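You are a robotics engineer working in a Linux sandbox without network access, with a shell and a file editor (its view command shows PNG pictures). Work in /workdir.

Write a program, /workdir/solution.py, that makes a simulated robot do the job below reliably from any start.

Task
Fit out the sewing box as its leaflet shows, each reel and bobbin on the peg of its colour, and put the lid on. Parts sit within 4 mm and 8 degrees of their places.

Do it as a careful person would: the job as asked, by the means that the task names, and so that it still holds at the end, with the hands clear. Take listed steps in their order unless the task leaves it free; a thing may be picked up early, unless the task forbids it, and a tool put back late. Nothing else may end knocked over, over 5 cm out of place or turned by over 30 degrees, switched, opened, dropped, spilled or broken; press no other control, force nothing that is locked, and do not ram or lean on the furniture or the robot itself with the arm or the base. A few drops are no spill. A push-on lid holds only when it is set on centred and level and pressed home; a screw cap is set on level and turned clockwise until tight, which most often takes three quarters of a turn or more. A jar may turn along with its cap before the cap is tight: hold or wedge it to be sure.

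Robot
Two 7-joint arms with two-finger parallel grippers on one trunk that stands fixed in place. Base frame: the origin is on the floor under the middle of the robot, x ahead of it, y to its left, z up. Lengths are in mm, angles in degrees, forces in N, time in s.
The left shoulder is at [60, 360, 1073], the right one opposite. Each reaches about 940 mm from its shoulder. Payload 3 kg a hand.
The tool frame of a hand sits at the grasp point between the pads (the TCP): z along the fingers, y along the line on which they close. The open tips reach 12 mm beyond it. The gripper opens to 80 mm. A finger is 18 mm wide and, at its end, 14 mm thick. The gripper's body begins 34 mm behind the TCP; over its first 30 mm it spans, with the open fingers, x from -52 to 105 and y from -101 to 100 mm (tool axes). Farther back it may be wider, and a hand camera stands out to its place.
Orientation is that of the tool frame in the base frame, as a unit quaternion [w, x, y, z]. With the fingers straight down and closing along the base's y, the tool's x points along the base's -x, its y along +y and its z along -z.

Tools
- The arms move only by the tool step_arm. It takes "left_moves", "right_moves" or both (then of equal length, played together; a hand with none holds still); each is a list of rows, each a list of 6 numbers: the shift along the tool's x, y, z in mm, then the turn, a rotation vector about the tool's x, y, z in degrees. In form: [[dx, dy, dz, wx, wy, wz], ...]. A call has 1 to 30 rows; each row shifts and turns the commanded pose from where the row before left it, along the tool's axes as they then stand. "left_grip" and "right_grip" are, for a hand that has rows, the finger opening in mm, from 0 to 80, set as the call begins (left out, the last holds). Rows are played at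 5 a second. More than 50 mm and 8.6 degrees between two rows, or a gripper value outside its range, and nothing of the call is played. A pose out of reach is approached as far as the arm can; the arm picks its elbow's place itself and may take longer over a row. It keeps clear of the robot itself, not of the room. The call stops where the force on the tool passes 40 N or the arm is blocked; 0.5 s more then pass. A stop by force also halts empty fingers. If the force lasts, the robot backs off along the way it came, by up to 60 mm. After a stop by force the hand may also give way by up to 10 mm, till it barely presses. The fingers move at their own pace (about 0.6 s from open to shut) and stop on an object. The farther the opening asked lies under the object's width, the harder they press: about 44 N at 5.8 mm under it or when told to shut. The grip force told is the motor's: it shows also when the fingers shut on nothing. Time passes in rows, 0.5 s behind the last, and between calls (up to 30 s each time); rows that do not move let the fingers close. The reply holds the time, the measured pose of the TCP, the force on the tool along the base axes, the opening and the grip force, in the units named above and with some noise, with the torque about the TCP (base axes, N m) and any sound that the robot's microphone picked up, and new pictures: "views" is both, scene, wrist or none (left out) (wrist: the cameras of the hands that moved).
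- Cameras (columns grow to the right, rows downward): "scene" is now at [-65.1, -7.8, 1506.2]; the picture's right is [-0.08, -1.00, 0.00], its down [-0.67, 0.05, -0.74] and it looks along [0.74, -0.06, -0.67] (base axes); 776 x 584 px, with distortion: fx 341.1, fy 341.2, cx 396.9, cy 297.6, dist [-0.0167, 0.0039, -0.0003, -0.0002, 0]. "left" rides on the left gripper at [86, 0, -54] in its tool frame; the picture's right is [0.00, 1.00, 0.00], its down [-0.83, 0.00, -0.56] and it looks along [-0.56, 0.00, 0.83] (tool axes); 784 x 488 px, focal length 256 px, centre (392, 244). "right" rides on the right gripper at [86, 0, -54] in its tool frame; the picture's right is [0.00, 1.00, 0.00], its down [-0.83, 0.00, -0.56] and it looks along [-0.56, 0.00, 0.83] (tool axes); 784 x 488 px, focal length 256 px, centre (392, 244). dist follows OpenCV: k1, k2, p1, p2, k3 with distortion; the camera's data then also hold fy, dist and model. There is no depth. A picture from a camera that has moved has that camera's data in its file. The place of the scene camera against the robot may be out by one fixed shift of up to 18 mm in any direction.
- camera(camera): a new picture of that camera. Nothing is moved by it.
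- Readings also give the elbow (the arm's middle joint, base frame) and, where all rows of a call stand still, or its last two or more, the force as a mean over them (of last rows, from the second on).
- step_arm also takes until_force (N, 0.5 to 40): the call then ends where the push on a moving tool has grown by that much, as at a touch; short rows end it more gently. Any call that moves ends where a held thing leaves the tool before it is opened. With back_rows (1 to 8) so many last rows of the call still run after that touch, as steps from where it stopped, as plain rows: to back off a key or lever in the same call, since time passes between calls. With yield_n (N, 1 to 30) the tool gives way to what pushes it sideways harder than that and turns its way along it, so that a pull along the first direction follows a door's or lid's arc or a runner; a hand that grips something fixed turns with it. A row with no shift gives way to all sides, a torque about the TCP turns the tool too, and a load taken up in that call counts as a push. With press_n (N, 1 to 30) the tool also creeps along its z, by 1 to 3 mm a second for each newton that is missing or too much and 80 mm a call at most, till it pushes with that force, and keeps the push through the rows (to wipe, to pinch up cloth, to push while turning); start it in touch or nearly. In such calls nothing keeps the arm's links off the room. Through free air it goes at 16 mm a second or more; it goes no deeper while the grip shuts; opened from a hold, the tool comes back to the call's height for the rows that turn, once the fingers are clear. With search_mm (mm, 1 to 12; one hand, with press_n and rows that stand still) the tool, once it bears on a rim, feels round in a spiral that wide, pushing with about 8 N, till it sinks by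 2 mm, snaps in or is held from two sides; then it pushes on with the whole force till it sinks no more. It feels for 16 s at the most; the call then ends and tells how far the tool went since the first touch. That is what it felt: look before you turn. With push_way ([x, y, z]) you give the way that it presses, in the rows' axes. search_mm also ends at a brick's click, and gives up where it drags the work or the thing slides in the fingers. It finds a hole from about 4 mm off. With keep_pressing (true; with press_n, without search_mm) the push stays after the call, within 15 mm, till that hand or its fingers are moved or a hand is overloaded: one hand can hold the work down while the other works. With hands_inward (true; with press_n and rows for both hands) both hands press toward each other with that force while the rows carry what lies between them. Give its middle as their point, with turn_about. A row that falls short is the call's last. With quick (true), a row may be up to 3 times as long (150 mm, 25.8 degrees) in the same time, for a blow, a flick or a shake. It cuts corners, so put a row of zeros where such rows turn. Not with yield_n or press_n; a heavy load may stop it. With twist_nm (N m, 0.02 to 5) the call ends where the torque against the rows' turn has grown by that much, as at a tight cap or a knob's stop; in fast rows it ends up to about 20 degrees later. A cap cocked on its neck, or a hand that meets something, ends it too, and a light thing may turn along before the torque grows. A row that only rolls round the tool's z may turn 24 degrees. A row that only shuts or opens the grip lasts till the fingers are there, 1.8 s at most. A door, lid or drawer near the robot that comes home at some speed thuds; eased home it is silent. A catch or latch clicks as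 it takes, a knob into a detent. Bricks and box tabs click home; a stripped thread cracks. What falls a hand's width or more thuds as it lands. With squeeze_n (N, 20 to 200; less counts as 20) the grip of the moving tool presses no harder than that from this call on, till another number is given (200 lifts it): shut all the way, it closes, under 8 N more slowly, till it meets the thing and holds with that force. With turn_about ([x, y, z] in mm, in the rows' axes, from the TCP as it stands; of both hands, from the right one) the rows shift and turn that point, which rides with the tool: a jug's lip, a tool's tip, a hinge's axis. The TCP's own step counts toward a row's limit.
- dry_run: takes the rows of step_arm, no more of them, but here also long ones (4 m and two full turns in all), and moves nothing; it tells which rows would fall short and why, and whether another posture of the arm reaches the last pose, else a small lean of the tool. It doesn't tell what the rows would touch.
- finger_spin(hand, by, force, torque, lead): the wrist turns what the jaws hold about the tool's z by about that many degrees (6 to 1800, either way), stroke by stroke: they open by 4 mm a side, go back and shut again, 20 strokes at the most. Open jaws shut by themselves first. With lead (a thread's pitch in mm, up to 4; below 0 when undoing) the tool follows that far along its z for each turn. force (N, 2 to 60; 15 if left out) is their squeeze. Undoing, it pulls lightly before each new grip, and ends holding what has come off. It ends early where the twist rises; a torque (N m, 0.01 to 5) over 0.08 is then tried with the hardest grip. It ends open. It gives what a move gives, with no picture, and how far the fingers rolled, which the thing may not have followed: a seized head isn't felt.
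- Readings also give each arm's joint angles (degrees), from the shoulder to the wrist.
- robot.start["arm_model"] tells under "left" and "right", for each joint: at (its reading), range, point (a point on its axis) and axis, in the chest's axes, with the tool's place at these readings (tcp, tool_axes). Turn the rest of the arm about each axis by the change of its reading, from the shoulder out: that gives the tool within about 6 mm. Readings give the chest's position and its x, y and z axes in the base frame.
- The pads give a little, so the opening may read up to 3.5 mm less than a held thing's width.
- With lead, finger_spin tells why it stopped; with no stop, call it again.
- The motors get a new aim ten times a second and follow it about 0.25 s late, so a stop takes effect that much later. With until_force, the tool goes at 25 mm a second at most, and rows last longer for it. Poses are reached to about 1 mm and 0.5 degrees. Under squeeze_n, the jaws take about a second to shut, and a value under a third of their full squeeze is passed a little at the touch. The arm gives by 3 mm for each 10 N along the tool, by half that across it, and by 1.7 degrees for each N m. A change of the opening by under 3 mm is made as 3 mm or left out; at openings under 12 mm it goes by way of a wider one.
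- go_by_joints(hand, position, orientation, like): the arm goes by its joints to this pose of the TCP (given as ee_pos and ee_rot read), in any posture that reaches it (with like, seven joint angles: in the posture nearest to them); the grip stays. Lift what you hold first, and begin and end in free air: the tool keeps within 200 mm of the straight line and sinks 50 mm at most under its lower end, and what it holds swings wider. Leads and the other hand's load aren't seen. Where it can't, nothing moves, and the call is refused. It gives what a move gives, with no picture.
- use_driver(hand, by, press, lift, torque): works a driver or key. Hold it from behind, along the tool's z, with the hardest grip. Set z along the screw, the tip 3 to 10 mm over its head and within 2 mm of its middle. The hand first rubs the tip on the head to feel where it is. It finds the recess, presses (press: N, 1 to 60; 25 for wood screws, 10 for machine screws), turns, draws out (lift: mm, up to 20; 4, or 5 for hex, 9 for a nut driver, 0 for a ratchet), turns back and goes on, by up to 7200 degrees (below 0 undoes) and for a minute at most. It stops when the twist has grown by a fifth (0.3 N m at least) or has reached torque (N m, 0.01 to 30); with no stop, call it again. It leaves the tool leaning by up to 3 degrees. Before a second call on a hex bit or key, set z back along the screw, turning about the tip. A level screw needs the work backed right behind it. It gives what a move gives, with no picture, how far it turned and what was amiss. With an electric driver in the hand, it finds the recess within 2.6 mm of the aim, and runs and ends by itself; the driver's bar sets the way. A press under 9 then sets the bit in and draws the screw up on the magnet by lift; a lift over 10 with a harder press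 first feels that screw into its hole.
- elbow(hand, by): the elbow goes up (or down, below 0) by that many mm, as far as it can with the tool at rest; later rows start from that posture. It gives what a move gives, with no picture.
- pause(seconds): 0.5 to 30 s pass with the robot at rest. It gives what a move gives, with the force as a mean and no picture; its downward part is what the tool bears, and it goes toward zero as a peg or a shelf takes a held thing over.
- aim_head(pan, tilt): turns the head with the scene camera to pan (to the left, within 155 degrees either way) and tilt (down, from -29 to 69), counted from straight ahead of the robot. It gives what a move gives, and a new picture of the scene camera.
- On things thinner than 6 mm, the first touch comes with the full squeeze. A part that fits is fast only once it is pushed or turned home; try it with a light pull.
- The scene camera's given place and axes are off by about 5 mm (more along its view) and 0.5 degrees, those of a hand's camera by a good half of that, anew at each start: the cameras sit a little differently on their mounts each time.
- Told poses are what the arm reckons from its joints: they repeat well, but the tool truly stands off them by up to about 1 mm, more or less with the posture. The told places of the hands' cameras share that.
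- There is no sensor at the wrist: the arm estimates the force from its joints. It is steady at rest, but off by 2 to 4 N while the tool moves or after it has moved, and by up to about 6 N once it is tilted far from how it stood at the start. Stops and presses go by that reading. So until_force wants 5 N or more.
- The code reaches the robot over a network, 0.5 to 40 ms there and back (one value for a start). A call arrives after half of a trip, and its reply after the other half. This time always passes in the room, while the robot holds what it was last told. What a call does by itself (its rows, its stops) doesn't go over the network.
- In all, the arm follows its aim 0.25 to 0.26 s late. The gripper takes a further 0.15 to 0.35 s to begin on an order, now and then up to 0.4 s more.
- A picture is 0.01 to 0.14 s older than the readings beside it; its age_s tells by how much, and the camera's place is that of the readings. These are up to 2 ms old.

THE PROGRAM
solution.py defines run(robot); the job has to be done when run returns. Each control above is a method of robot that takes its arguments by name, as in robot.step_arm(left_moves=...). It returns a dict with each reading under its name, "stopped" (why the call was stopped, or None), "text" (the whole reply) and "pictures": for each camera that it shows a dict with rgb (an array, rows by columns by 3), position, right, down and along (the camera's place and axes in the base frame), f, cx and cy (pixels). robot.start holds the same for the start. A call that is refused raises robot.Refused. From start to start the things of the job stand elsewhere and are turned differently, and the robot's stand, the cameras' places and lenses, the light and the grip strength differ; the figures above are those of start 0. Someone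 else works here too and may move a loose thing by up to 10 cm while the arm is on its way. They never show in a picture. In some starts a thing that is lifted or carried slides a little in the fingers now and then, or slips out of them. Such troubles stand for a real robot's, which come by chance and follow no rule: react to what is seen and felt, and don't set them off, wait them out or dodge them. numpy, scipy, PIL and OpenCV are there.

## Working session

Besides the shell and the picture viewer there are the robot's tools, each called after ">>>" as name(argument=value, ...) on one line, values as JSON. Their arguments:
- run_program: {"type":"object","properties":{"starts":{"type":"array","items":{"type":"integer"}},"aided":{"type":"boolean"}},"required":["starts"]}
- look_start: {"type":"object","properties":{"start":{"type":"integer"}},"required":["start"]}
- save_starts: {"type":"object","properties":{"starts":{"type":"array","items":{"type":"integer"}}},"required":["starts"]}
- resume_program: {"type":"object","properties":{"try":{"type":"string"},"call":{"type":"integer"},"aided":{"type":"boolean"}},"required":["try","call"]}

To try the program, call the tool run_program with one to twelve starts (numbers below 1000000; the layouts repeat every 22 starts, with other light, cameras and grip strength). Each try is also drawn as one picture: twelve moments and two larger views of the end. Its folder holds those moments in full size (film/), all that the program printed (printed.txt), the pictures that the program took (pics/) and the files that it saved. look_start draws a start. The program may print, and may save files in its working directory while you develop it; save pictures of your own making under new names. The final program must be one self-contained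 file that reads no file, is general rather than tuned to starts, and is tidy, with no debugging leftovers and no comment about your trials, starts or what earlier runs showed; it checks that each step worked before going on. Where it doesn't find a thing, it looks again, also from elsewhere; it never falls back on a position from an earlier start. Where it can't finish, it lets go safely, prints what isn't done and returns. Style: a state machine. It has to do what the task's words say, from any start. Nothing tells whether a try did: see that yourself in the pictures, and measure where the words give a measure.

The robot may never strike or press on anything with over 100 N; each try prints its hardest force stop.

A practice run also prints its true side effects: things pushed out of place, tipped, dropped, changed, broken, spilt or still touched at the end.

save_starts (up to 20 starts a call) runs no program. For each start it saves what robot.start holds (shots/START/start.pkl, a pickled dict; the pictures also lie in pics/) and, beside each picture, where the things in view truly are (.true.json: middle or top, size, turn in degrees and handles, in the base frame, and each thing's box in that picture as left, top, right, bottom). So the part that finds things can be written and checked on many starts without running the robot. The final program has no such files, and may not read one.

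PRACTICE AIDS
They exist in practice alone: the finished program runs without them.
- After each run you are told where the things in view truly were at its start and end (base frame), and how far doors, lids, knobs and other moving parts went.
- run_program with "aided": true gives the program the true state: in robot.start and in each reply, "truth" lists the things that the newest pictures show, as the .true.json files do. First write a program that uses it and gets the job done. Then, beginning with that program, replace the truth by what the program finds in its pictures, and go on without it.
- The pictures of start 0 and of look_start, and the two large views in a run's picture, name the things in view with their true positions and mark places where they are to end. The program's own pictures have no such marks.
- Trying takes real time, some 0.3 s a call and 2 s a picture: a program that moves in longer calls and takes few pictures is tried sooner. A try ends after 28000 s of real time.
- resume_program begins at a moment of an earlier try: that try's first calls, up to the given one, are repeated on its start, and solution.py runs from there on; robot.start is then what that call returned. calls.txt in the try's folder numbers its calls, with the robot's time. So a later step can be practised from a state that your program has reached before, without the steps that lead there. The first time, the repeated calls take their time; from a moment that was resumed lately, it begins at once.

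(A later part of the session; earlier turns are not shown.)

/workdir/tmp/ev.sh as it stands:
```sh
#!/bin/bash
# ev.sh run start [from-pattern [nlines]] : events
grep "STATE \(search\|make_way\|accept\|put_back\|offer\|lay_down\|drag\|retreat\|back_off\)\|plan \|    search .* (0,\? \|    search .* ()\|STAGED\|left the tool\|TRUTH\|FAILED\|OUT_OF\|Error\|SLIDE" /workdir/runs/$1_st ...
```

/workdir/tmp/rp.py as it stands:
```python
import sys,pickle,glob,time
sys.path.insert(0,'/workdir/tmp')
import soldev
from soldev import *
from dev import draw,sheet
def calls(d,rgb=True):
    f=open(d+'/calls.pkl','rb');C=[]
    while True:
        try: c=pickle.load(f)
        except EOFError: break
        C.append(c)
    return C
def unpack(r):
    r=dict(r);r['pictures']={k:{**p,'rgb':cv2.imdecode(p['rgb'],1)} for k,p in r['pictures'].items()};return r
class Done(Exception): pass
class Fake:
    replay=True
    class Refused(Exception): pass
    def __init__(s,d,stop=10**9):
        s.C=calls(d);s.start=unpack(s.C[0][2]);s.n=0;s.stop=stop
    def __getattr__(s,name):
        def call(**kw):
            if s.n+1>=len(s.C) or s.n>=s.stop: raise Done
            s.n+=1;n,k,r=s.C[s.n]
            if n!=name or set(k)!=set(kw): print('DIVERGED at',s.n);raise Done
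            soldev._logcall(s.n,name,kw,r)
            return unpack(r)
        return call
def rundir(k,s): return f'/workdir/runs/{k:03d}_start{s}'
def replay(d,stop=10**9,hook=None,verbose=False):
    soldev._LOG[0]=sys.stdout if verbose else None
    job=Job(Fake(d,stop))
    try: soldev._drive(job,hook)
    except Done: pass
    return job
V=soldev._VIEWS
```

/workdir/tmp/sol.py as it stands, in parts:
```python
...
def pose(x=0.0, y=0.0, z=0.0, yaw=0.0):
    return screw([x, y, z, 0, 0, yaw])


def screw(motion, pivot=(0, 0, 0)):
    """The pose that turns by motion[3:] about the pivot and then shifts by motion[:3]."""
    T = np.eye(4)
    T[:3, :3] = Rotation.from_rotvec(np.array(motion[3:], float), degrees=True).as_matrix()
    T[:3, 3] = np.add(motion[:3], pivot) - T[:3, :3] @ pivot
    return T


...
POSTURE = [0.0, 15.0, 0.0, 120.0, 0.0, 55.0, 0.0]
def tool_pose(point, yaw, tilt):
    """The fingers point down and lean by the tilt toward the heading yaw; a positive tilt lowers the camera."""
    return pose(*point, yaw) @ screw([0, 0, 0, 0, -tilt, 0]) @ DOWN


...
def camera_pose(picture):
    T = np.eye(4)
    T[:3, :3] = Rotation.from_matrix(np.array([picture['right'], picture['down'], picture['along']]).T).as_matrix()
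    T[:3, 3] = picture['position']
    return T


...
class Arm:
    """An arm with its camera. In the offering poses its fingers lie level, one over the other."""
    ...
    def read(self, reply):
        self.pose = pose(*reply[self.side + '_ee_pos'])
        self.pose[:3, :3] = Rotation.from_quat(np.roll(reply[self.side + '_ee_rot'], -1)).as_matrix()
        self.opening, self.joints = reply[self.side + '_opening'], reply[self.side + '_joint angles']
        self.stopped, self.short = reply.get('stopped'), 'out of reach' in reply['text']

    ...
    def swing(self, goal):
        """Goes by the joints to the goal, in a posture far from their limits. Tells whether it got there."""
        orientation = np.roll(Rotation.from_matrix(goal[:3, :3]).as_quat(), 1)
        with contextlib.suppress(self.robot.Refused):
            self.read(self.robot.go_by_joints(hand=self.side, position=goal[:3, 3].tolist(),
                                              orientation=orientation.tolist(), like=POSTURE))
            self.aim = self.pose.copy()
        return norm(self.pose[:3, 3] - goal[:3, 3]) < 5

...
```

View /workdir/tmp/a.png

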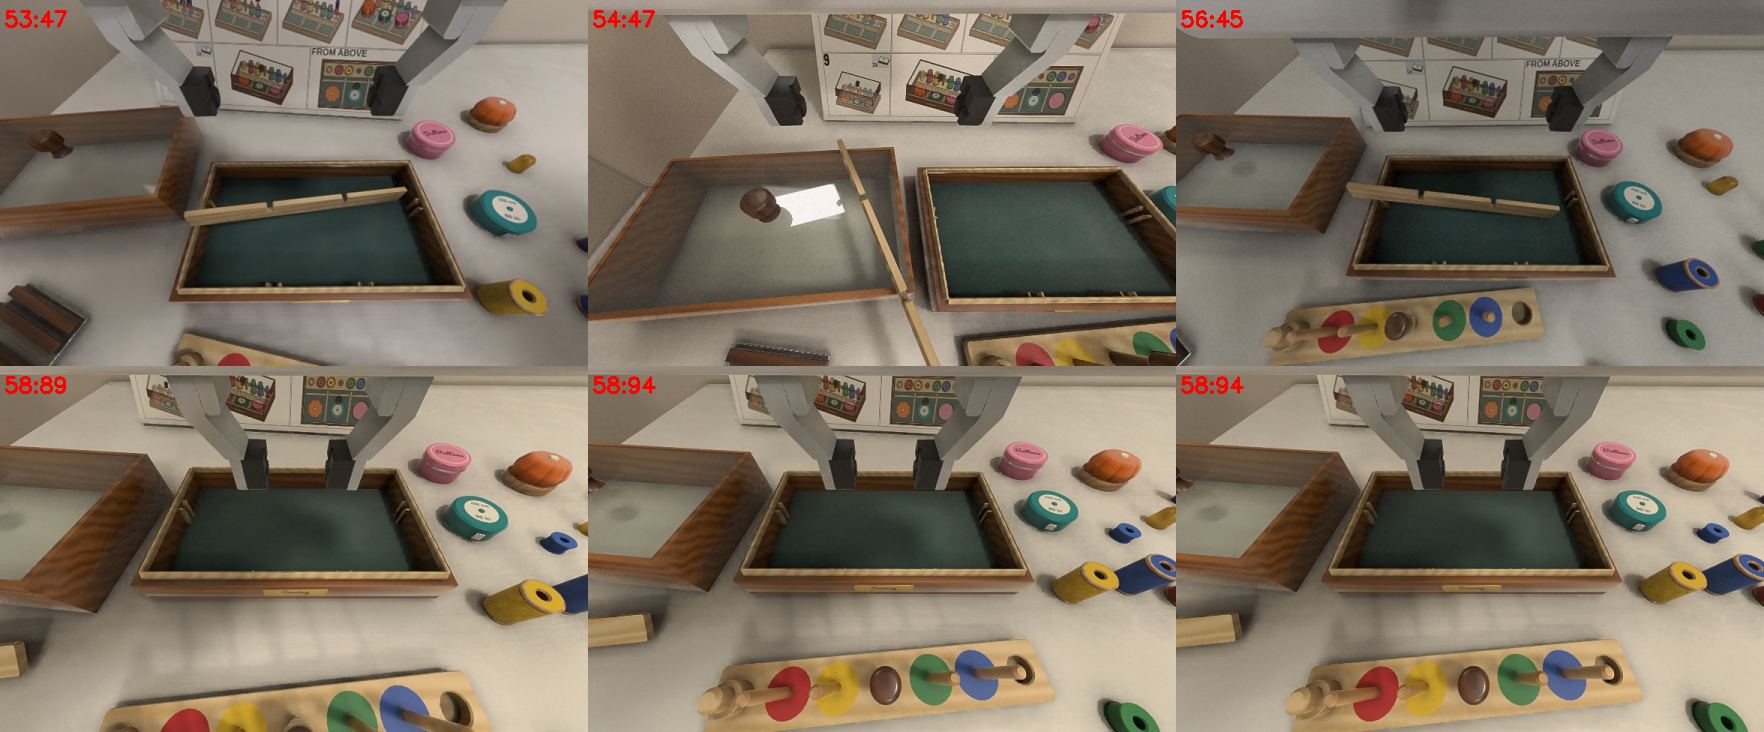

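```bash
cd /workdir/tmp; for s in 55 57; do echo == $s; ./ev.sh 018 $s . 200 | grep -v "^make_way\|^search_again\|^back_off" | cut -c1-112 | awk '{k=$1$2$3$4; if(k==p){n++; if(n>1)next} else n=0; p=k; print}' | head -62; done
```

```text
== 55
 #42 l 16 t95 [766.3, 86.6, 833.8]  STAGED
 TRUTH long divider [765.0, 18.0, 775.0] -92.0 tilt 8
 search long divider () (([965.3, 400. , 743.7]), -177, 90) 0.39 2s
 search long divider ((8.0, 22.0, 30.0, 35.0), (0, 90)) (([766.8, 29.6, 763.2]), 175, 0) 0.74 8s
 plan left cost 2.3 pick [-91.65 12.3] 687 place [-89.89 20.] 700 hold [0. 0. 22.] open 15 to box
 TRUTH long divider [764.0, 18.0, 775.0] -92.0 tilt 8
 SLIDE [0.17 -0.73 -0.88 -1.07 0.01 0.12] 0.98 > 0.96
accept long divider
 plan left cost 1.5 pick [-103.27 -5.] 515 place [-0.02 -5.] 695 hold [0. 0. 25.] open 15 to box
 TRUTH short divider [648.0, 275.0, 755.0] -104.0 tilt 1
 #97 l 26 t202 [706.9, 128.2, 818.1]  STAGED
 search first short divider () (([736.9, 119.7, 743.1]), 82, 90) 0.78 1s
 plan left cost 6.3 pick [-100. -5.] 639 place [-100. -5.] 600 hold [-21.5 0. 11.] open 10 to [702.24 139.68 743
drag first short divider
 TRUTH short divider [738.0, 129.0, 742.0] -8.0 tilt 90
 plan left cost 9.9 pick [-8.49 -10.] 633 place [-90. -10.] 629 hold [-13.2 0. 11.] open 27 to [582.9 -69.12 743
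 TRUTH short divider [703.0, 149.0, 743.0] -8.0 tilt 90
 plan right cost 3.1 pick [90.41 -0.] 517 place [12. 135.] 445 hold [-11.2 -35. 11.] open 32 to [596.75 28.46 98
 TRUTH short divider [594.0, -9.0, 742.0] -90.0 tilt 90
 search first short divider () (([584.9, -9.1, 743.2]), 0, 90) 0.94 1s
 plan left cost 0.9 pick [-160. 0.] 572 place [-160. 0.] 567 hold [-18.5 -0. 11.] open 10 to [574.54 -15.05 743.
drag first short divider
 TRUTH short divider [584.0, -14.0, 742.0] -90.0 tilt 90
 plan left cost 0.8 pick [-150. -0.] 564 place [-150. -0.] 595 hold [-18.5 0. 11.] open 10 to [572.86 -64.29 743
drag first short divider
 TRUTH short divider [584.0, -45.0, 742.0] -90.0 tilt 90
 plan right cost 3.1 pick [90.27 0.] 511 place [12. 135.] 445 hold [-11.2 -35. 11.] open 32 to [596.75 28.46 989
 TRUTH short divider [585.0, -64.0, 743.0] -90.0 tilt 90
offer first short divider
 TRUTH short divider [585.0, -65.0, 757.0] -90.0 tilt 90
lay_down first short divider
 TRUTH short divider [683.0, -429.0, 1009.0] -179.0 tilt 89
 search first short divider () (([577.4, -64.5, 743.2]), 0, 90) 0.93 1s
 plan right cost 3.1 pick [90.24 0.] 514 place [12. 135.] 445 hold [-11.2 -35. 11.] open 32 to [596.75 28.46 989
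 TRUTH short divider [587.0, -64.0, 743.0] -89.0 tilt 90
offer first short divider
 TRUTH short divider [587.0, -63.0, 758.0] -89.0 tilt 90
lay_down first short divider
 TRUTH short divider [684.0, -431.0, 1008.0] -180.0 tilt 90
 search first short divider () (([580.6, -63. , 743.3]), 0, 90) 0.93 1s
 plan right cost 3.1 pick [90.5 0.] 517 place [12. 135.] 445 hold [-11.2 -35. 11.] open 32 to [596.75 28.46 989.
offer first short divider
 TRUTH short divider [590.0, -63.0, 758.0] -89.0 tilt 90
lay_down first short divider
 TRUTH short divider [684.0, -429.0, 1008.0] -180.0 tilt 90
 search first short divider () (([583. , -63.8, 743.4]), 0, 90) 0.93 1s
 plan right cost 3.1 pick [90.29 0.] 519 place [12. 135.] 445 hold [-11.2 -35. 11.] open 32 to [596.75 28.46 989
 TRUTH short divider [593.0, -63.0, 743.0] -89.0 tilt 90
offer first short divider
 TRUTH short divider [593.0, -63.0, 757.0] -89.0 tilt 90
lay_down first short divider
 TRUTH short divider [684.0, -430.0, 1009.0] -179.0 tilt 90
 search first short divider () (([585. , -64.4, 743.5]), 0, 90) 0.93 1s
FAILED first short divider the first short divider would not go in
 plan left cost 2.1 pick [76.73 -10.] 488 place [179.93 -10.] 690 hold [0. 0. 25.] open 15 to box
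 TRUTH short divider [615.0, 283.0, 755.0] -103.0 tilt 1
 #277 l 30 t596 [629.2, 248.1, 790.9]  STAGED
 search second short divider () (([543.1, -59.7, 740.9]), 180, 0) 0.71 1s
 search second short divider ((8.0, 22.0, 30.0, 35.0), (0, 90)) (([656. , -80.9, 770.9]), -168, 0) 0.62 5s
 plan left cost 1.1 pick [-90.13 -25.] 624 place [-179.91 -25.] 659 hold [0. 0. 22.] open 15 to box
 search second short divider () (([540.6, -424.9, 740.8]), 0, 0) 0.73 1s
 search second short divider ((8.0, 22.0, 30.0, 35.0), (0, 90)) (([623.8, 222.4, 748.8]), 134, 0) 0.54 6s
== 57
 #43 l 19 t99 [775.5, 40.6, 832.3]  STAGED
 TRUTH long divider [777.0, 19.0, 775.0] -86.0 tilt 8
 search long divider () (([857.5, -4.3, 740.]), 0, 0) 0.44 3s
 search long divider ((8.0, 22.0, 30.0, 35.0), (0, 90)) (([779. , 19.5, 762.]), -2, 0) 0.76 9s
 plan left cost 5.8 pick [-91.81 20.] 686 place [-89.9 20.] 709 hold [0. 15. 22.] open 15 to box
 TRUTH long divider [777.0, 19.0, 775.0] -86.0 tilt 8
 SLIDE [-0.37 1.22 -1.58 4.66 0.05 0.28] 0.13 > 0.27
 SLIDE [-0.08 -0.36 -0.49 -0.96 0. -0.52] 0.27 > 0.25
accept long divider
 plan left cost 1.4 pick [-53.08 0.] 500 place [0.47 0.] 696 hold [0. 0. 25.] open 15 to box
 #99 l 15 t210 [656.9, 214.8, 803.8]  STAGED
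 TRUTH short divider [601.0, 245.0, 755.0] -53.0 tilt 9
 search first short divider () (([1048.5, -102.8, 740.5]), 62, 0) 0.71 1s
 search first short divider ((8.0, 22.0, 30.0, 35.0), (0, 90)) (([665.7, 204.2, 751.]), 45, 90) 0.61 4s
 plan left cost 0.0 pick [-78.29 -10.] 676 place [-78.29 -10.] 661 hold [0. 0. 53.] open 26 to [663.56 -31.54 73
FAILED first short divider no grip takes the first short divider to its place
 plan left cost 2.0 pick [-52.86 10.] 453 place [0.67 10.] 688 hold [0. 0. 25.] open 15 to box
 TRUTH short divider [600.0, 244.0, 755.0] -53.0 tilt 1
 #147 l 20 t303 [684.9, 70.6, 843.3]  STAGED
 search second short divider () (([584.4, 125. , 743.]), -12, 90) 0.89 1s
 plan right cost 3.8 pick [78.16 -10.] 699 place [90. -10.] 618 hold [-13.2 35. 11.] open 32 to [572.56 28.26 74
 TRUTH short divider [594.0, 122.0, 743.0] -102.0 tilt 90
 plan left cost 4.2 pick [-90.12 10.] 511 place [-12. 135.] 445 hold [-13.2 35. 11.] open 32 to [603.4 -33.52 98
 TRUTH short divider [583.0, 28.0, 743.0] -90.0 tilt 90
offer second short divider
 TRUTH short divider [583.0, 27.0, 758.0] -90.0 tilt 90
lay_down second short divider
 TRUTH short divider [682.0, 430.0, 1000.0] 0.0 tilt 90
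 search second short divider () (([572.6, 26.5, 743.]), 1, 90) 0.94 1s
 plan left cost 4.2 pick [-88.83 10.] 511 place [-12. 135.] 445 hold [-13.2 35. 11.] open 32 to [603.4 -33.52 98
 TRUTH short divider [583.0, 26.0, 743.0] -89.0 tilt 90
offer second short divider
 TRUTH short divider [584.0, 27.0, 758.0] -89.0 tilt 90
lay_down second short divider
 TRUTH short divider [682.0, 430.0, 1001.0] 0.0 tilt 90
 search second short divider () (([572.5, 25.7, 743.]), 1, 90) 0.94 1s
 plan left cost 4.2 pick [-88.97 10.] 511 place [-12. 135.] 445 hold [-13.2 35. 11.] open 32 to [603.4 -33.52 98
 TRUTH short divider [586.0, 87.0, 742.0] -89.0 tilt 90
offer second short divider
 TRUTH short divider [582.0, 88.0, 758.0] -90.0 tilt 90
lay_down second short divider
 TRUTH short divider [621.0, 431.0, 1010.0] -1.0 tilt 91
 search second short divider () (([570. , 85.1, 743.]), 1, 90) 0.94 1s
 plan right cost 3.5 pick [90.97 -10.] 653 place [90. -10.] 617 hold [-13.2 35. 11.] open 32 to [572.56 27.95 74
 TRUTH short divider [581.0, 85.0, 743.0] -89.0 tilt 90
 plan left cost 4.2 pick [-89.99 10.] 512 place [-12. 135.] 445 hold [-13.2 35. 11.] open 32 to [603.4 -33.52 98
offer second short divider
 TRUTH short divider [584.0, 28.0, 758.0] -90.0 tilt 90
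lay_down second short divider
 TRUTH short divider [683.0, 429.0, 1000.0] 0.0 tilt 90
 search second short divider () (([572.4, 26.8, 743.]), 0, 90) 0.94 1s
 plan left cost 4.2 pick [-89.6 10.] 511 place [-12. 135.] 445 hold [-13.2 35. 11.] open 32 to [603.4 -33.52 989
 TRUTH short divider [583.0, 26.0, 743.0] -90.0 tilt 90
offer second short divider
 TRUTH short divider [583.0, 26.0, 758.0] -90.0 tilt 90
lay_down second short divider
 TRUTH short divider [682.0, 430.0, 1001.0] 0.0 tilt 89
 search second short divider () (([571.8, 25.6, 743.]), 0, 90) 0.94 1s
 plan left cost 4.7 pick [-89.77 15.] 506 place [-12. 135.] 445 hold [-13.2 35. 11.] open 32 to [606.39 -34.84 9
offer second short divider
 TRUTH short divider [582.0, 25.0, 757.0] -90.0 tilt 90
lay_down second short divider
```

```bash
cd /workdir/tmp; grep -A12 "STATE offer" ../runs/018_start55/log.txt | head -16 | cut -c1-230; python - <<'E'
from rp import *
C=calls(rundir(18,55))
for k,(n,kw,r) in enumerate(C):
    if n=='go_by_joints' and 140<k<230: print(k,kw['position'],r['text'][:300].replace('\n','|'))
E
cat ik.py; grep -n "OUT_OF\|efused" ../runs/018_start55/printed.txt ../runs/018_start55/calls.txt | head -5; grep -n "go_by" ../runs/018_start55/calls.txt | sed -n 5,8p | cut -c1-400
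```

```text
STATE offer first short divider
  #189 r 5  t399 [585.8, -98.7, 768.8] F [-1.3, -2.6, -0.7] o 21.1  
    TRUTH short divider [585.0, -65.0, 757.0] -90.0 tilt 90
  #190 r 10  t401 [585.7, -99.9, 989.3] F [-0.6, -0.8, 0.4] o 21.1  
    TRUTH short divider [585.0, -66.0, 978.0] -90.0 tilt 90
STATE lay_down first short divider
  #191 r 0 {'hand': 'right', 'position': [650.0, -430.0, 1020.0], 'orientation': [0.0, 0.0, 1.0, 0.0], 'like': [0.0, 15.0, 0.0, 120.0, 0.0, 55.0, 0.0]} t403 [649.5, -429.9, 1020.1] F [-1.3, -1.1, -1.0] o 21.1  
    TRUTH short divider [683.0, -429.0, 1009.0] -179.0 tilt 89
  #192 r 23  t408 [587.9, -97.6, 808.2] F [-1.3, -2.0, 0.4] o 21.1  
    TRUTH short divider [588.0, -63.0, 797.0] -90.0 tilt 90
  #193 r 4 {'until_force': 12} t411 [587.6, -98.0, 757.9] F [-0.9, -0.8, -0.1] o 21.1  
    TRUTH short divider [587.0, -64.0, 746.0] -90.0 tilt 90
  #194 r 6 {'right_grip': 32.0} t413 [587.6, -98.0, 757.9] F [-1.2, -0.8, -0.2] o 32.1  
--
STATE offer first short divider
  #210 r 5  t445 [587.8, -97.8, 769.1] F [0.3, -0.5, -0.7] o 21.1  
142 [650.0, 430.0, 1020.0] t: 291.6|left_ee_pos: [650.1, 430.3, 1019.9]|left_ee_rot: [-0.001, -0.001, 1.0, 0.0]|left_contact_force: [-0.8, -0.3, -0.7]|left_torque: [0.01, -0.31, -0.01]|left_opening: 79.8|left_gripper_force: 0.0|left_joint angles: [-2.6, 10.8, -4.4, 112.4, 1.0, 56.9, -7.4]|left_elbow: [199.1, 373.0, 1368.1]|ri
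155 [650.0, -430.0, 1020.0] t: 323.9|left_ee_pos: [649.8, 430.1, 1020.0]|left_ee_rot: [-0.001, -0.001, 1.0, 0.0]|left_contact_force: [0.6, -0.5, -0.3]|left_torque: [0.05, -0.13, -0.03]|left_opening: 79.8|left_gripper_force: 0.2|left_joint angles: [-2.6, 10.7, -4.4, 112.5, 1.0, 56.9, -7.4]|left_elbow: [199.1, 373.0, 1368.1]|rig
180 [650.0, 430.0, 1020.0] t: 382.1|left_ee_pos: [649.5, 429.7, 1019.3]|left_ee_rot: [0.002, 0.0, 1.0, 0.001]|left_contact_force: [0.8, -1.4, -0.4]|left_torque: [0.16, -0.18, 0.06]|left_opening: 79.9|left_gripper_force: 0.0|left_joint angles: [-2.9, 10.5, -4.0, 112.9, 0.7, 56.4, -7.2]|left_elbow: [198.2, 373.0, 1369.0]|right_
191 [650.0, -430.0, 1020.0] t: 403.1|left_ee_pos: [650.3, 429.4, 1019.7]|left_ee_rot: [0.002, 0.0, 1.0, 0.002]|left_contact_force: [-0.5, -1.2, -1.5]|left_torque: [0.23, -0.12, 0.1]|left_opening: 79.9|left_gripper_force: 0.1|left_joint angles: [-2.9, 10.6, -4.0, 112.7, 0.7, 56.5, -7.2]|left_elbow: [198.8, 373.0, 1368.2]|right_
212 [650.0, -430.0, 1020.0] t: 449.5|left_ee_pos: [649.9, 429.4, 1019.9]|left_ee_rot: [0.002, 0.0, 1.0, 0.002]|left_contact_force: [-0.7, -1.0, -0.5]|left_torque: [0.1, -0.22, 0.02]|left_opening: 79.9|left_gripper_force: 0.0|left_joint angles: [-2.9, 10.6, -4.0, 112.7, 0.7, 56.5, -7.2]|left_elbow: [199.0, 373.0, 1367.9]|right_
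from dev import *
from scipy.optimize import least_squares
S=pickle.load(open('/workdir/shots/0/start.pkl','rb'))
def fk(side,q,pts=False):
    m=S['arm_model'][side];T=np.eye(4);P=[]
    for a,p,ax,x in zip(m['at'],m['point'],m['axis'],q):
        P.append(apply(T,p)+(0,0,1073));T=T@screw([0,0,0,*(np.array(ax)*(x-a))],np.array(p))
    E=np.eye(4);E[:3,:3]=np.array(m['tool_axes']).T;E[:3,3]=m['tcp']
    T=pose(z=1073)@T@E
    return (T,P) if pts else T
def ik(side,T,n=12):
    R=np.array(S['arm_model'][side]['range']);rng=np.random.default_rng(0);out=[]
    for k in range(n):
        q0=np.clip(np.array(POSTURE)+rng.normal(0,50,7)*(k>0),R[:,0]+1,R[:,1]-1)
        def f(q):
            E=inverse(T)@fk(side,q);return np.r_[E[:3,3],3*rotation_of(E),0.01*(q-POSTURE)]
        r=least_squares(f,q0,bounds=R.T)
        if norm(r.fun[:6])<1: out.append((norm(r.x-POSTURE),r.x,np.minimum(r.x-R[:,0],R[:,1]-r.x).min()))
    return sorted(out,key=first)
if __name__=='__main__':
  for side,sg in(('left',1),('right',-1)):
    print(S['arm_model'][side]['range'][-1])
    for hd in(-45,-70,-90):
        for roll in(90,-90):
            T=pose(620,0,1000,hd*sg)@screw([0,0,0,0,90,0])@pose(yaw=roll);o=ik(side,T,6)
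            print(side,hd,roll,'camera side',T[:3,0].round(1),*(((o[0][1].round(),round(o[0][2]),'elbow',fk(side,o[0][1],1)[1][3].round())) if o else ['none']))
146:146 291.6 s go_by_joints
159:159 323.9 s go_by_joints
184:184 382.1 s go_by_joints
195:195 403.1 s go_by_joints
```

```bash
cd /workdir/tmp; cat sol.py > ../solution.py; cat >> ../solution.py <<'E'

def run(robot):
    np.set_printoptions(precision=0, suppress=True)
    L, R = Arm(robot, 'left'), Arm(robot, 'right')
    def go(arm, goal, like=POSTURE):
        q = np.roll(Rotation.from_matrix(goal[:3, :3]).as_quat(), 1)
        try:
            kw = dict(like=like) if like else {}
            arm.read(robot.go_by_joints(hand=arm.side, position=goal[:3, 3].tolist(), orientation=q.tolist(), **kw)); arm.aim = arm.pose.copy()
            print(' ok', np.array(arm.joints)); return True
        except robot.Refused as e:
            print(' refused', str(e)[:230]); return False
    go(L, L.home); go(R, R.home)
    for arm in (R,):
        for k, offer in enumerate(arm.offers):
            print(arm.side, k)
            go(arm, tool_pose((585, -100 if arm is R else 100, 990), 90, 0))
            go(arm, offer) or go(arm, offer, None)
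            go(arm, arm.home)
            go(arm, offer) or go(arm, offer, None)
            go(arm, arm.home)
E
```

```text
(no output)
```

>>> run_program(starts=[55], aided=true)

```text
start 55: the program ran to its end; ended at 40 s after 12 calls; force stops 0; side effects: none; picture: runs/019_start55/film.png
truly, at the start (base frame, mm): long divider middle [681.0, 267.0, 755.0], turned -103.0 degrees; short divider middle [615.0, 283.0, 755.0], turned -103.0 degrees; short divider middle [648.0, 275.0, 755.0], turned -103.0 degrees; peg rack middle [638.0, 23.0, 773.0], turned -83.0 degrees; cotton reel middle [703.0, -289.0, 758.0], turned 110.0 degrees; plastic bobbin middle [594.0, -259.0, 746.0], turned 105.0 degrees; cotton reel middle [659.0, -146.0, 758.0], turned 92.0 degrees; plastic bobbin middle [729.0, -429.0, 746.0], turned 79.0 degrees; cotton reel middle [719.0, -384.0, 758.0], turned 117.0 degrees; plastic bobbin middle [613.0, -214.0, 746.0], turned 124.0 degrees; cotton reel middle [583.0, -170.0, 758.0], turned 93.0 degrees; plastic bobbin middle [706.0, -338.0, 746.0], turned 54.0 degrees; brass thimble middle [689.0, -228.0, 751.0], turned 66.0 degrees; needle case middle [807.0, -371.0, 768.0], turned 57.0 degrees; felt pincushion middle [869.0, -320.0, 758.0], turned -78.0 degrees; round tape measure middle [797.0, -207.0, 750.0], turned -98.0 degrees
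truly, at the end (base frame, mm): long divider middle [681.0, 267.0, 755.0], turned -103.0 degrees; short divider middle [615.0, 283.0, 755.0], turned -103.0 degrees; short divider middle [648.0, 275.0, 755.0], turned -103.0 degrees; peg rack middle [638.0, 23.0, 773.0], turned -83.0 degrees; cotton reel middle [703.0, -289.0, 758.0], turned 110.0 degrees; plastic bobbin middle [594.0, -259.0, 746.0], turned 105.0 degrees; cotton reel middle [659.0, -146.0, 758.0], turned 92.0 degrees; plastic bobbin middle [729.0, -429.0, 746.0], turned 79.0 degrees; cotton reel middle [719.0, -384.0, 758.0], turned 117.0 degrees; plastic bobbin middle [613.0, -214.0, 746.0], turned 124.0 degrees; cotton reel middle [583.0, -170.0, 758.0], turned 93.0 degrees; plastic bobbin middle [706.0, -338.0, 746.0], turned 54.0 degrees; brass thimble middle [689.0, -228.0, 751.0], turned 66.0 degrees; needle case middle [807.0, -371.0, 768.0], turned 57.0 degrees; felt pincushion middle [869.0, -320.0, 758.0], turned -78.0 degrees; round tape measure middle [797.0, -207.0, 750.0], turned -98.0 degrees
 ok [ -0.  11.  -7. 112.   1.  57.  -8.]
 ok [ -2.  11.  -4. 112.   1.  57.  -8.]
right 0
 ok [-21.  17.  50. 116. -16.  54. -52.]
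 ok [-27.  32.  56. 123. 136.  46. -87.]
 ok [ -9.  11.   2. 112.  -0.  57.  -7.]
 ok [-28.  32.  56. 123. 137.  45. -87.]
 ok [ -7.  11.  -0. 113.   0.  57.  -7.]
right 1
 ok [-21.  17.  50. 116. -16.  54. -52.]
 ok [-30.  34.  59. 123. 136.  44.  91.]
 ok [ -6.  11.  -1. 112.   0.  57.  -7.]
 ok [-29.  34.  58. 123. 136.  44.  92.]
 ok [ -8.  11.   1. 113.   0.  57.  -7.]
```

```bash
cd /workdir/tmp; sed -n 192,196p ../runs/018_start55/calls.txt; cat sol.py > ../solution.py; cat >> ../solution.py <<'E'

def run(robot):
    np.set_printoptions(precision=0, suppress=True)
    R = Arm.__new__(Arm); R.robot, R.side, R.sign = robot, 'right', -1; R.read(robot.start); R.aim = R.pose.copy()
    print(R.pose[:3, 3], R.opening, np.array(R.joints))
    offers = [pose(620, 0, 1000, 57) @ screw([0, 0, 0, 0, 90, 0]) @ pose(yaw=s) for s in (90, -90)]
    def go(arm, goal, like=POSTURE):
        q = np.roll(Rotation.from_matrix(goal[:3, :3]).as_quat(), 1)
        try:
            kw = dict(like=like) if like else {}
            arm.read(robot.go_by_joints(hand=arm.side, position=goal[:3, 3].tolist(), orientation=q.tolist(), **kw)); arm.aim = arm.pose.copy()
            print(' ok', np.array(arm.joints), arm.opening); return True
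        except robot.Refused as e:
            print(' refused', str(e)[:330]); return False
    for offer in offers:
        go(R, offer) or go(R, offer, None)
        go(R, tool_pose((585, -100, 990), 90, 0))
E
```

```text
192 397.1 s step_arm
193 398.6 s step_arm
194 401.2 s step_arm
195 403.1 s go_by_joints
196 408.4 s step_arm
```

```bash
cd /workdir; ls; wc -l src/*.py; cat solution.py | tail -60
```

```text
pics
runs
shots
solution.py
src
start0
tmp
   20 src/p0_head.py
  116 src/p1_geometry.py
  158 src/p2_models.py
  190 src/p3_vision.py
  173 src/p4_finding.py
  155 src/p5_arm.py
  205 src/p6_planning.py
  613 src/p7_job.py
 1630 total
                views += self.look_around(arm, viewpoints)
        return self.give_up(f'not found: {part.name}')

    def retreat(self):
        """Something unforeseen has stopped the arm: lifts the hand clear, and begins the step anew."""
        self.tries['retreat'] += 1
        if self.tries['retreat'] > 4 or self.extent is None:
            return self.give_up('the arm is hindered')
        self.move(raised(self.arm.pose, 50), stride=10)
        if self.offered:
            return self.lay_down
        return self.choose if self.hold is None else self.put_back

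    def give_up(self, reason):
        print(f'Stopped, {reason}. Not done: {", ".join(name for name in self.steps if name not in self.fitted)}.')
        return self.finish

    def finish(self):
        """Sets down whatever is still held, and takes the hand away."""
        arm = self.arm
        if self.hold is not None:
            self.hold = None
            with contextlib.suppress(Hindered):
                self.move(raised(arm.pose, self.table + 12 - arm.pose[2, 3]), stride=5, until_force=6)
            arm.grip(self.plan.opening)
            self.move(raised(arm.pose, 60), stride=10)
        self.travel(arm.home, 80)

    def advance(self, state):
        """Runs a state and gives the next one, which is a recovery if the state is cut short."""
        try:
            return state()
        except Slipped:
            return self.back_off
        except (Hindered, self.arms[0].robot.Refused):
            return None if state == self.finish else self.retreat


def run(robot):
    job = Job(robot)
    state = job.survey
    while state:
        state = job.advance(state)

def run(robot):
    np.set_printoptions(precision=0, suppress=True)
    R = Arm.__new__(Arm); R.robot, R.side, R.sign = robot, 'right', -1; R.read(robot.start); R.aim = R.pose.copy()
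    print(R.pose[:3, 3], R.opening, np.array(R.joints))
    offers = [pose(620, 0, 1000, 57) @ screw([0, 0, 0, 0, 90, 0]) @ pose(yaw=s) for s in (90, -90)]
    def go(arm, goal, like=POSTURE):
        q = np.roll(Rotation.from_matrix(goal[:3, :3]).as_quat(), 1)
        try:
            kw = dict(like=like) if like else {}
            arm.read(robot.go_by_joints(hand=arm.side, position=goal[:3, 3].tolist(), orientation=q.tolist(), **kw)); arm.aim = arm.pose.copy()
            print(' ok', np.array(arm.joints), arm.opening); return True
        except robot.Refused as e:
            print(' refused', str(e)[:330]); return False
    for offer in offers:
        go(R, offer) or go(R, offer, None)
        go(R, tool_pose((585, -100, 990), 90, 0))
```

```bash
cd /workdir; cat src/p0_head.py src/p1*.py src/p2*.py
```

```text
"""Fits out the sewing box as its leaflet shows and puts the lid on.

Every thing is modelled as a few coloured convex solids. The hand cameras find the things by
colour and fit the outlines of these solids to the pictures; the same solids tell which grips
keep the hand clear. A state machine takes the parts in the leaflet's order.
Lengths are in mm, angles in degrees, poses are 4 x 4 matrices in the base frame.
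"""
import collections
import contextlib
import copy
import dataclasses
import functools
import itertools

import cv2
import numpy as np
from scipy import ndimage
from scipy.spatial import ConvexHull
from scipy.spatial.transform import Rotation


# ---------------------------------------------------------------- poses and solids

def pose(x=0.0, y=0.0, z=0.0, yaw=0.0):
    return screw([x, y, z, 0, 0, yaw])


def screw(motion, pivot=(0, 0, 0)):
    """The pose that turns by motion[3:] about the pivot and then shifts by motion[:3]."""
    T = np.eye(4)
    T[:3, :3] = Rotation.from_rotvec(np.array(motion[3:], float), degrees=True).as_matrix()
    T[:3, 3] = np.add(motion[:3], pivot) - T[:3, :3] @ pivot
    return T


def apply(T, points):
    return np.asarray(points, float) @ T[:3, :3].T + T[:3, 3]


def inverse(T):
    return np.linalg.inv(T)


def rotation_of(T):
    return Rotation.from_matrix(T[:3, :3]).as_rotvec(degrees=True)


def yaw_of(T):
    return np.degrees(np.arctan2(T[1, 0] - T[0, 1], T[0, 0] + T[1, 1]))


def lean_of(T):
    return np.degrees(np.arccos(np.clip(T[2, 2], -1, 1)))


def wrap(angle):
    return (angle + 180) % 360 - 180


def norm(vectors):
    return np.linalg.norm(vectors, axis=-1)


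def first(pair):
    return pair[0]


class Solid:
    """A convex solid of one stuff."""

    def __init__(self, corners, stuff):
        hull = ConvexHull(corners)
        self.stuff, self.corners, self.triangles = stuff, hull.points, hull.simplices
        self.centre = self.corners.mean(0)
        self.radius = norm(self.corners - self.centre).max()
        self.planes, face = np.unique(hull.equations.round(5) + 0.0, axis=0, return_inverse=True)
        face = face.ravel()
        self.edges = np.array([(*np.delete(triangle, k), face[i], face[j])
                               for i, triangle in enumerate(hull.simplices)
                               for k, j in enumerate(hull.neighbors[i]) if face[i] < face[j]])

    def outline(self, eye):
        """Both ends of the edges that bound the solid as seen from the eye."""
        front = self.planes[:, :3] @ eye + self.planes[:, 3] > 0
        edges = self.edges[front[self.edges[:, 2]] != front[self.edges[:, 3]]]
        return self.corners[edges[:, 0]], self.corners[edges[:, 1]]

    def hit(self, eye, rays):
        """How far the unit rays go till they enter the solid."""
        reach = np.full(len(rays), np.inf)
        aim = self.centre - eye
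        near = np.flatnonzero(aim @ aim - (rays @ aim) ** 2 < self.radius ** 2)
        if len(near):
            slope = rays[near] @ self.planes[:, :3].T + 1e-12
            t = -(self.planes[:, :3] @ eye + self.planes[:, 3]) / slope
            enter, leave = np.where(slope < 0, t, -np.inf).max(1), np.where(slope > 0, t, np.inf).min(1)
            reach[near] = np.where((enter < leave) & (enter > 0), enter, np.inf)
        return reach

    def distance(self, points):
        return (points @ self.planes[:, :3].T + self.planes[:, 3]).max(-1)

    def skin(self, spacing=2.5):
        """Points spread over the surface."""
        points = []
        for a, b, c in self.corners[self.triangles]:
            n = int(max(norm(a - b), norm(b - c), norm(c - a)) / spacing) + 1
            i, j = np.nonzero(np.add.outer(np.arange(n + 1), np.arange(n + 1)) <= n)
            points.append(a + np.outer(i / n, b - a) + np.outer(j / n, c - a))
        return thinned(np.vstack(points), spacing)


def thinned(points, spacing):
    return points[np.unique(np.round(points / spacing), axis=0, return_index=True)[1]]


def block(xs, ys, zs, stuff):
    return Solid(np.array(list(itertools.product(xs, ys, zs)), float), stuff)


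def turned(profile, stuff, x=0.0, y=0.0):
    """A solid turned about an upright axis from its (radius, height) profile."""
    angles = np.radians(np.arange(0, 360, 15))
    return Solid(np.vstack([np.c_[x + 1.005 * r * np.cos(angles), y + 1.005 * r * np.sin(angles), np.full(24, z)]
                            for r, z in profile]), stuff)


def drum(radius, low, high, stuff, x=0.0, y=0.0):
    return turned([(radius, low), (radius, high)], stuff, x, y)


def frame(outer, inner, zs, stuff):
    """Four walls between two rectangles, each given by its half sizes."""
    return [wall for s in (1, -1) for wall in (
        block((s * inner[0], s * outer[0]), (-outer[1], outer[1]), zs, stuff),
        block((-outer[0], outer[0]), (s * inner[1], s * outer[1]), zs, stuff))]


# ---------------------------------------------------------------- what the things look like

# Colours against the white of the table.
STUFF = {
    'table': (0.85, 0.85, 0.85), 'label': (0.92, 0.92, 0.9), 'finger': (0.65, 0.65, 0.66), 'pad': (0.21, 0.21, 0.21),
    'walnut': (0.39, 0.27, 0.18), 'beech': (0.76, 0.63, 0.47), 'felt': (0.33, 0.41, 0.41), 'rail': (0.3, 0.23, 0.18),
    'glass': (0.45, 0.44, 0.41), 'hole': (0.17, 0.13, 0.1), 'socket': (0.3, 0.24, 0.17), 'brass': (0.64, 0.5, 0.2),
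    'red': (0.62, 0.21, 0.21), 'yellow': (0.78, 0.65, 0.2), 'green': (0.23, 0.44, 0.29), 'blue': (0.22, 0.33, 0.59),
    'purple': (0.42, 0.28, 0.54), 'orange': (0.75, 0.4, 0.19), 'teal': (0.19, 0.43, 0.44), 'pink': (0.85, 0.5, 0.66),
}
PEGS = {'red': 64.0, 'yellow': 32.0, 'green': -32.0, 'blue': -64.0}
FLOOR, WALL_TOP, LIP_TOP, BOARD, SOCKET = 8.0, 30.0, 35.0, 14.0, 10.0
SLOTS, SLOT_FLOOR = {'long divider': 34.0, 'first short divider': 0.0, 'second short divider': -34.0}, 4.0
INSIDE = (64.0, 113.2)
CROSS_X, GROOVE_Y, RACK_X, POST_Y = 13.6, 38.2, 44.0, 96.0


def box_solids():
    ribs = [block((CROSS_X + k * 3.1, CROSS_X + k * 6.4), (s * 109, s * 113), (FLOOR, 28), 'beech')
            for s in (1, -1) for k in (1, -1)]
    ribs += [block((-64, -60), (s * GROOVE_Y + k * 3.1, s * GROOVE_Y + k * 6.4), (FLOOR, 28), 'beech')
             for s in (1, -1) for k in (1, -1)]
    return (frame((72, 121.5), INSIDE, (0, WALL_TOP), 'walnut')
            + frame((67.3, 116.4), (63.7, 112.7), (WALL_TOP, LIP_TOP), 'beech')
            + [block((-64, 64), (-113.2, 113.2), (0, FLOOR), 'felt')] + ribs)


def lid_solids():
    return frame((72, 121.5), (67, 116.4), (0, 54), 'walnut') + [
        block((-67, 67), (-116.4, 116.4), (51, 54.05), 'glass'),
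        turned([(10, 54), (6, 64)], 'walnut'), turned([(11.5, 64.5), (11.5, 75), (9.5, 77.5)], 'walnut')]


def divider_solids(half, notches, notched, whole):
    def piece(ys, zs):
        return Solid(np.array([(x, np.clip(y, bevel - half, half - bevel), np.clip(z, 1 - bevel, 21 + bevel))
                               for x, y, z, bevel in itertools.product((-2.5, 2.5), ys, zs, (0, 1))]), 'beech')
    ends = [-half, *[n + s * 3.1 for n in notches for s in (-1, 1)], half]
    return [piece((-half, half), whole)] + [piece(ends[i:i + 2], notched) for i in range(0, len(ends), 2)]


def holder_solids(filled):
    solids = [block((x + s * 2.7, x + s * 10.7), (-38, 38), (2, 11), 'rail') for x in SLOTS.values() for s in (1, -1)]
    if filled:
        solids += [block((x - 2.5, x + 2.5), (-half, half), (SLOT_FLOOR, SLOT_FLOOR + 22), 'beech')
                   for x, half in zip(SLOTS.values(), (112.5, 44, 44))]
    return solids


def rack_solids():
    solids = [block((-18.8, 18.8), (-111.8, 111.8), (1, BOARD), 'beech'), drum(8.5, BOARD, BOARD + 0.1, 'socket', y=-POST_Y),
              drum(9.4, BOARD, 27, 'beech', y=POST_Y), drum(6, 27, 41, 'beech', y=POST_Y),
              drum(4.6, BOARD, 44, 'walnut'), turned([(7.8, 44), (7.8, 57.5), (5.8, 60)], 'walnut')]
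    for colour, y in PEGS.items():
        solids += [drum(14.6, BOARD, BOARD + 0.2, colour, y=y), turned([(3, BOARD), (3, 63), (1.8, 66)], 'beech', y=y)]
    return solids


def reel_solids(colour):
    return [turned([(11.5, 0), (12.2, 1), (11.9, 2.5)], 'beech'), drum(11.4, 2.5, 33.5, colour),
            turned([(11.9, 33.5), (12.2, 35), (11.5, 36)], 'beech'),
            drum(10.5, 36, 36.05, colour), drum(5, 36, 36.1, 'beech'), drum(3.6, 36, 36.15, 'hole')]


def bobbin_solids(colour):
    return [drum(10, 0, 1.3, colour), drum(9.1, 1.3, 10.7, colour), drum(10, 10.7, 12, colour),
            drum(3.4, 12, 12.1, 'hole')]


@functools.cache
def hand_solids(opening):
    """The fingers, the body, the camera and the wrist in the tool frame."""
    solids = []
    for s in (1, -1):
        def prism(stuff, *levels):
            return Solid(np.array([(0.6 + k * half, s * (opening / 2 + y), z)
                                   for half, ys, z in levels for y in ys for k in (1, -1)]), stuff)
        solids += [prism('pad', (10.1, (0.2, 8.2), -5.8), (7.0, (-0.5, 10.0), 10.2)),
                   prism('finger', (10.1, (8.2, 13.2), -5.8), (7.0, (10.0, 14.8), 10.2)),
                   prism('finger', (10.1, (8.2, 13.7), -5.8), (10.9, (17.9, 24.5), -23.6)),
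                   prism('finger', (10.9, (11.5, 24.5), -23.6), (9.5, (11.5, 25.0), -42)),
                   block((-9, 9), (s * opening / 2, s * (opening / 2 + 14.5)), (-6, 12), 'body')]
    body = [(s * x, y, z) for s in (1, -1) for y in (-102, 102) for x, z in ((21, -34), (31, -60), (31, -105))]
    camera = [(x, y, z) for y in (-14, 14) for x, z in ((72, -60), (90, -49), (111, -71), (93, -85), (30, -105))]
    return solids + [Solid(np.array(body, float), 'body'), Solid(np.array(camera, float), 'body'),
                     block((-52, -28), (-16, 16), (-84, -44), 'body'), drum(46, -220, -105, 'body')]


def catalogue():
    shapes = {
        'box': box_solids(), 'lid': lid_solids(), 'rack': rack_solids(), 'holder': holder_solids(True),
        'long divider': divider_solids(112.5, (-GROOVE_Y, GROOVE_Y), (11, 22), (0, 11)),
        'first short divider': divider_solids(44, (-33.5,), (0, 11.5), (11.5, 22)),
        'second short divider': divider_solids(44, (-33.5,), (0, 11.5), (11.5, 22)),
        'needle case': [drum(7.3, 0, 33.4, 'purple'), drum(8, 33.4, 37.3, 'brass'),
                        turned([(7.8, 37.3), (7.9, 50), (6.8, 53), (3.9, 55), (1, 55.7)], 'purple')],
        'thimble': [drum(9.5, 0, 2, 'brass'), turned([(9, 2), (8.6, 14), (7.8, 19), (6.4, 22)], 'brass')],
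        'pincushion': [drum(26.5, 0, 9.5, 'beech'),
                       turned([(25.5, 9.5), (26, 17), (24.8, 26), (20.5, 32), (6, 35.5)], 'orange')],
        'tape measure': [turned([(24, 0), (25.6, 2), (25.6, 18), (24, 20)], 'teal'), drum(16, 20, 20.1, 'label'),
                         block((-28, -25), (-4, 4), (6, 14), 'finger')],
        'button tin': [drum(25.5, 0, 16, 'pink'), turned([(27, 16), (27, 25.5), (25.5, 27)], 'pink')],
    }
    for colour in PEGS:
        shapes[colour + ' reel'], shapes[colour + ' bobbin'] = reel_solids(colour), bobbin_solids(colour)
    return shapes


class Thing:
    """Solids at a pose. The turns about its y axis are those at which it can lie on a level surface."""

    def __init__(self, name, solids, at=None):
        self.name, self.solids, self.pose = name, solids, at
        self.round = name.split()[-1] not in ('box', 'lid', 'rack', 'holder', 'divider')
        self.sided = name in ('rack', 'holder')
        self.turns = (0, 90, 180) if self.round else {'rack': (0, 104, -104), 'lid': (0,)}.get(name, (0, 90))
        telling = {solid.stuff for solid in solids} - {'beech', 'label', 'hole', 'socket', 'finger', 'rail', 'glass'}
        self.marks = telling - {'walnut', 'brass'} or telling or {'beech'}
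        corners = np.vstack([solid.corners for solid in solids])
        self.size, self.centre = np.ptp(corners, axis=0), (corners.min(0) + corners.max(0)) / 2

    def at(self, T):
        twin = copy.copy(self)
        twin.pose = T
        return twin

    @property
    def place(self):
        return apply(self.pose, self.centre)

    @property
    def upright(self):
        return lean_of(self.pose) < 12

    def skin(self):
        return thinned(np.vstack([solid.skin() for solid in self.solids]), 2.5)

    def corners(self):
        return apply(self.pose, np.vstack([solid.corners for solid in self.solids]))

    def squashed(self, share):
        """The thing as it looks when pinched along its y axis to this share of its width."""
        scale = (share ** -0.2, share, 1)
        return Thing(self.name, [Solid(solid.corners * scale, solid.stuff) for solid in self.solids], self.pose)

    def rest(self, turn, level):
        """The pose, centred over the origin, in which the thing lies on this level once turned about its y axis."""
        turned_over = self.at(screw([0, 0, 0, 0, turn, 0]))
        return pose(*-turned_over.place[:2], level - turned_over.corners()[:, 2].min()) @ turned_over.pose

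    def freedoms(self, shift, rise=0.0, lean=0.0):
        """How the thing can be out of place, as rows of shift and turn."""
        spin = 0.0 if self.round and abs(self.pose[2, 2]) > 0.97 else min(shift * 60 / self.size.max(), 8)
        rows = np.diag([shift, shift, rise, lean, lean, spin])
        return rows[rows.any(1)]
```

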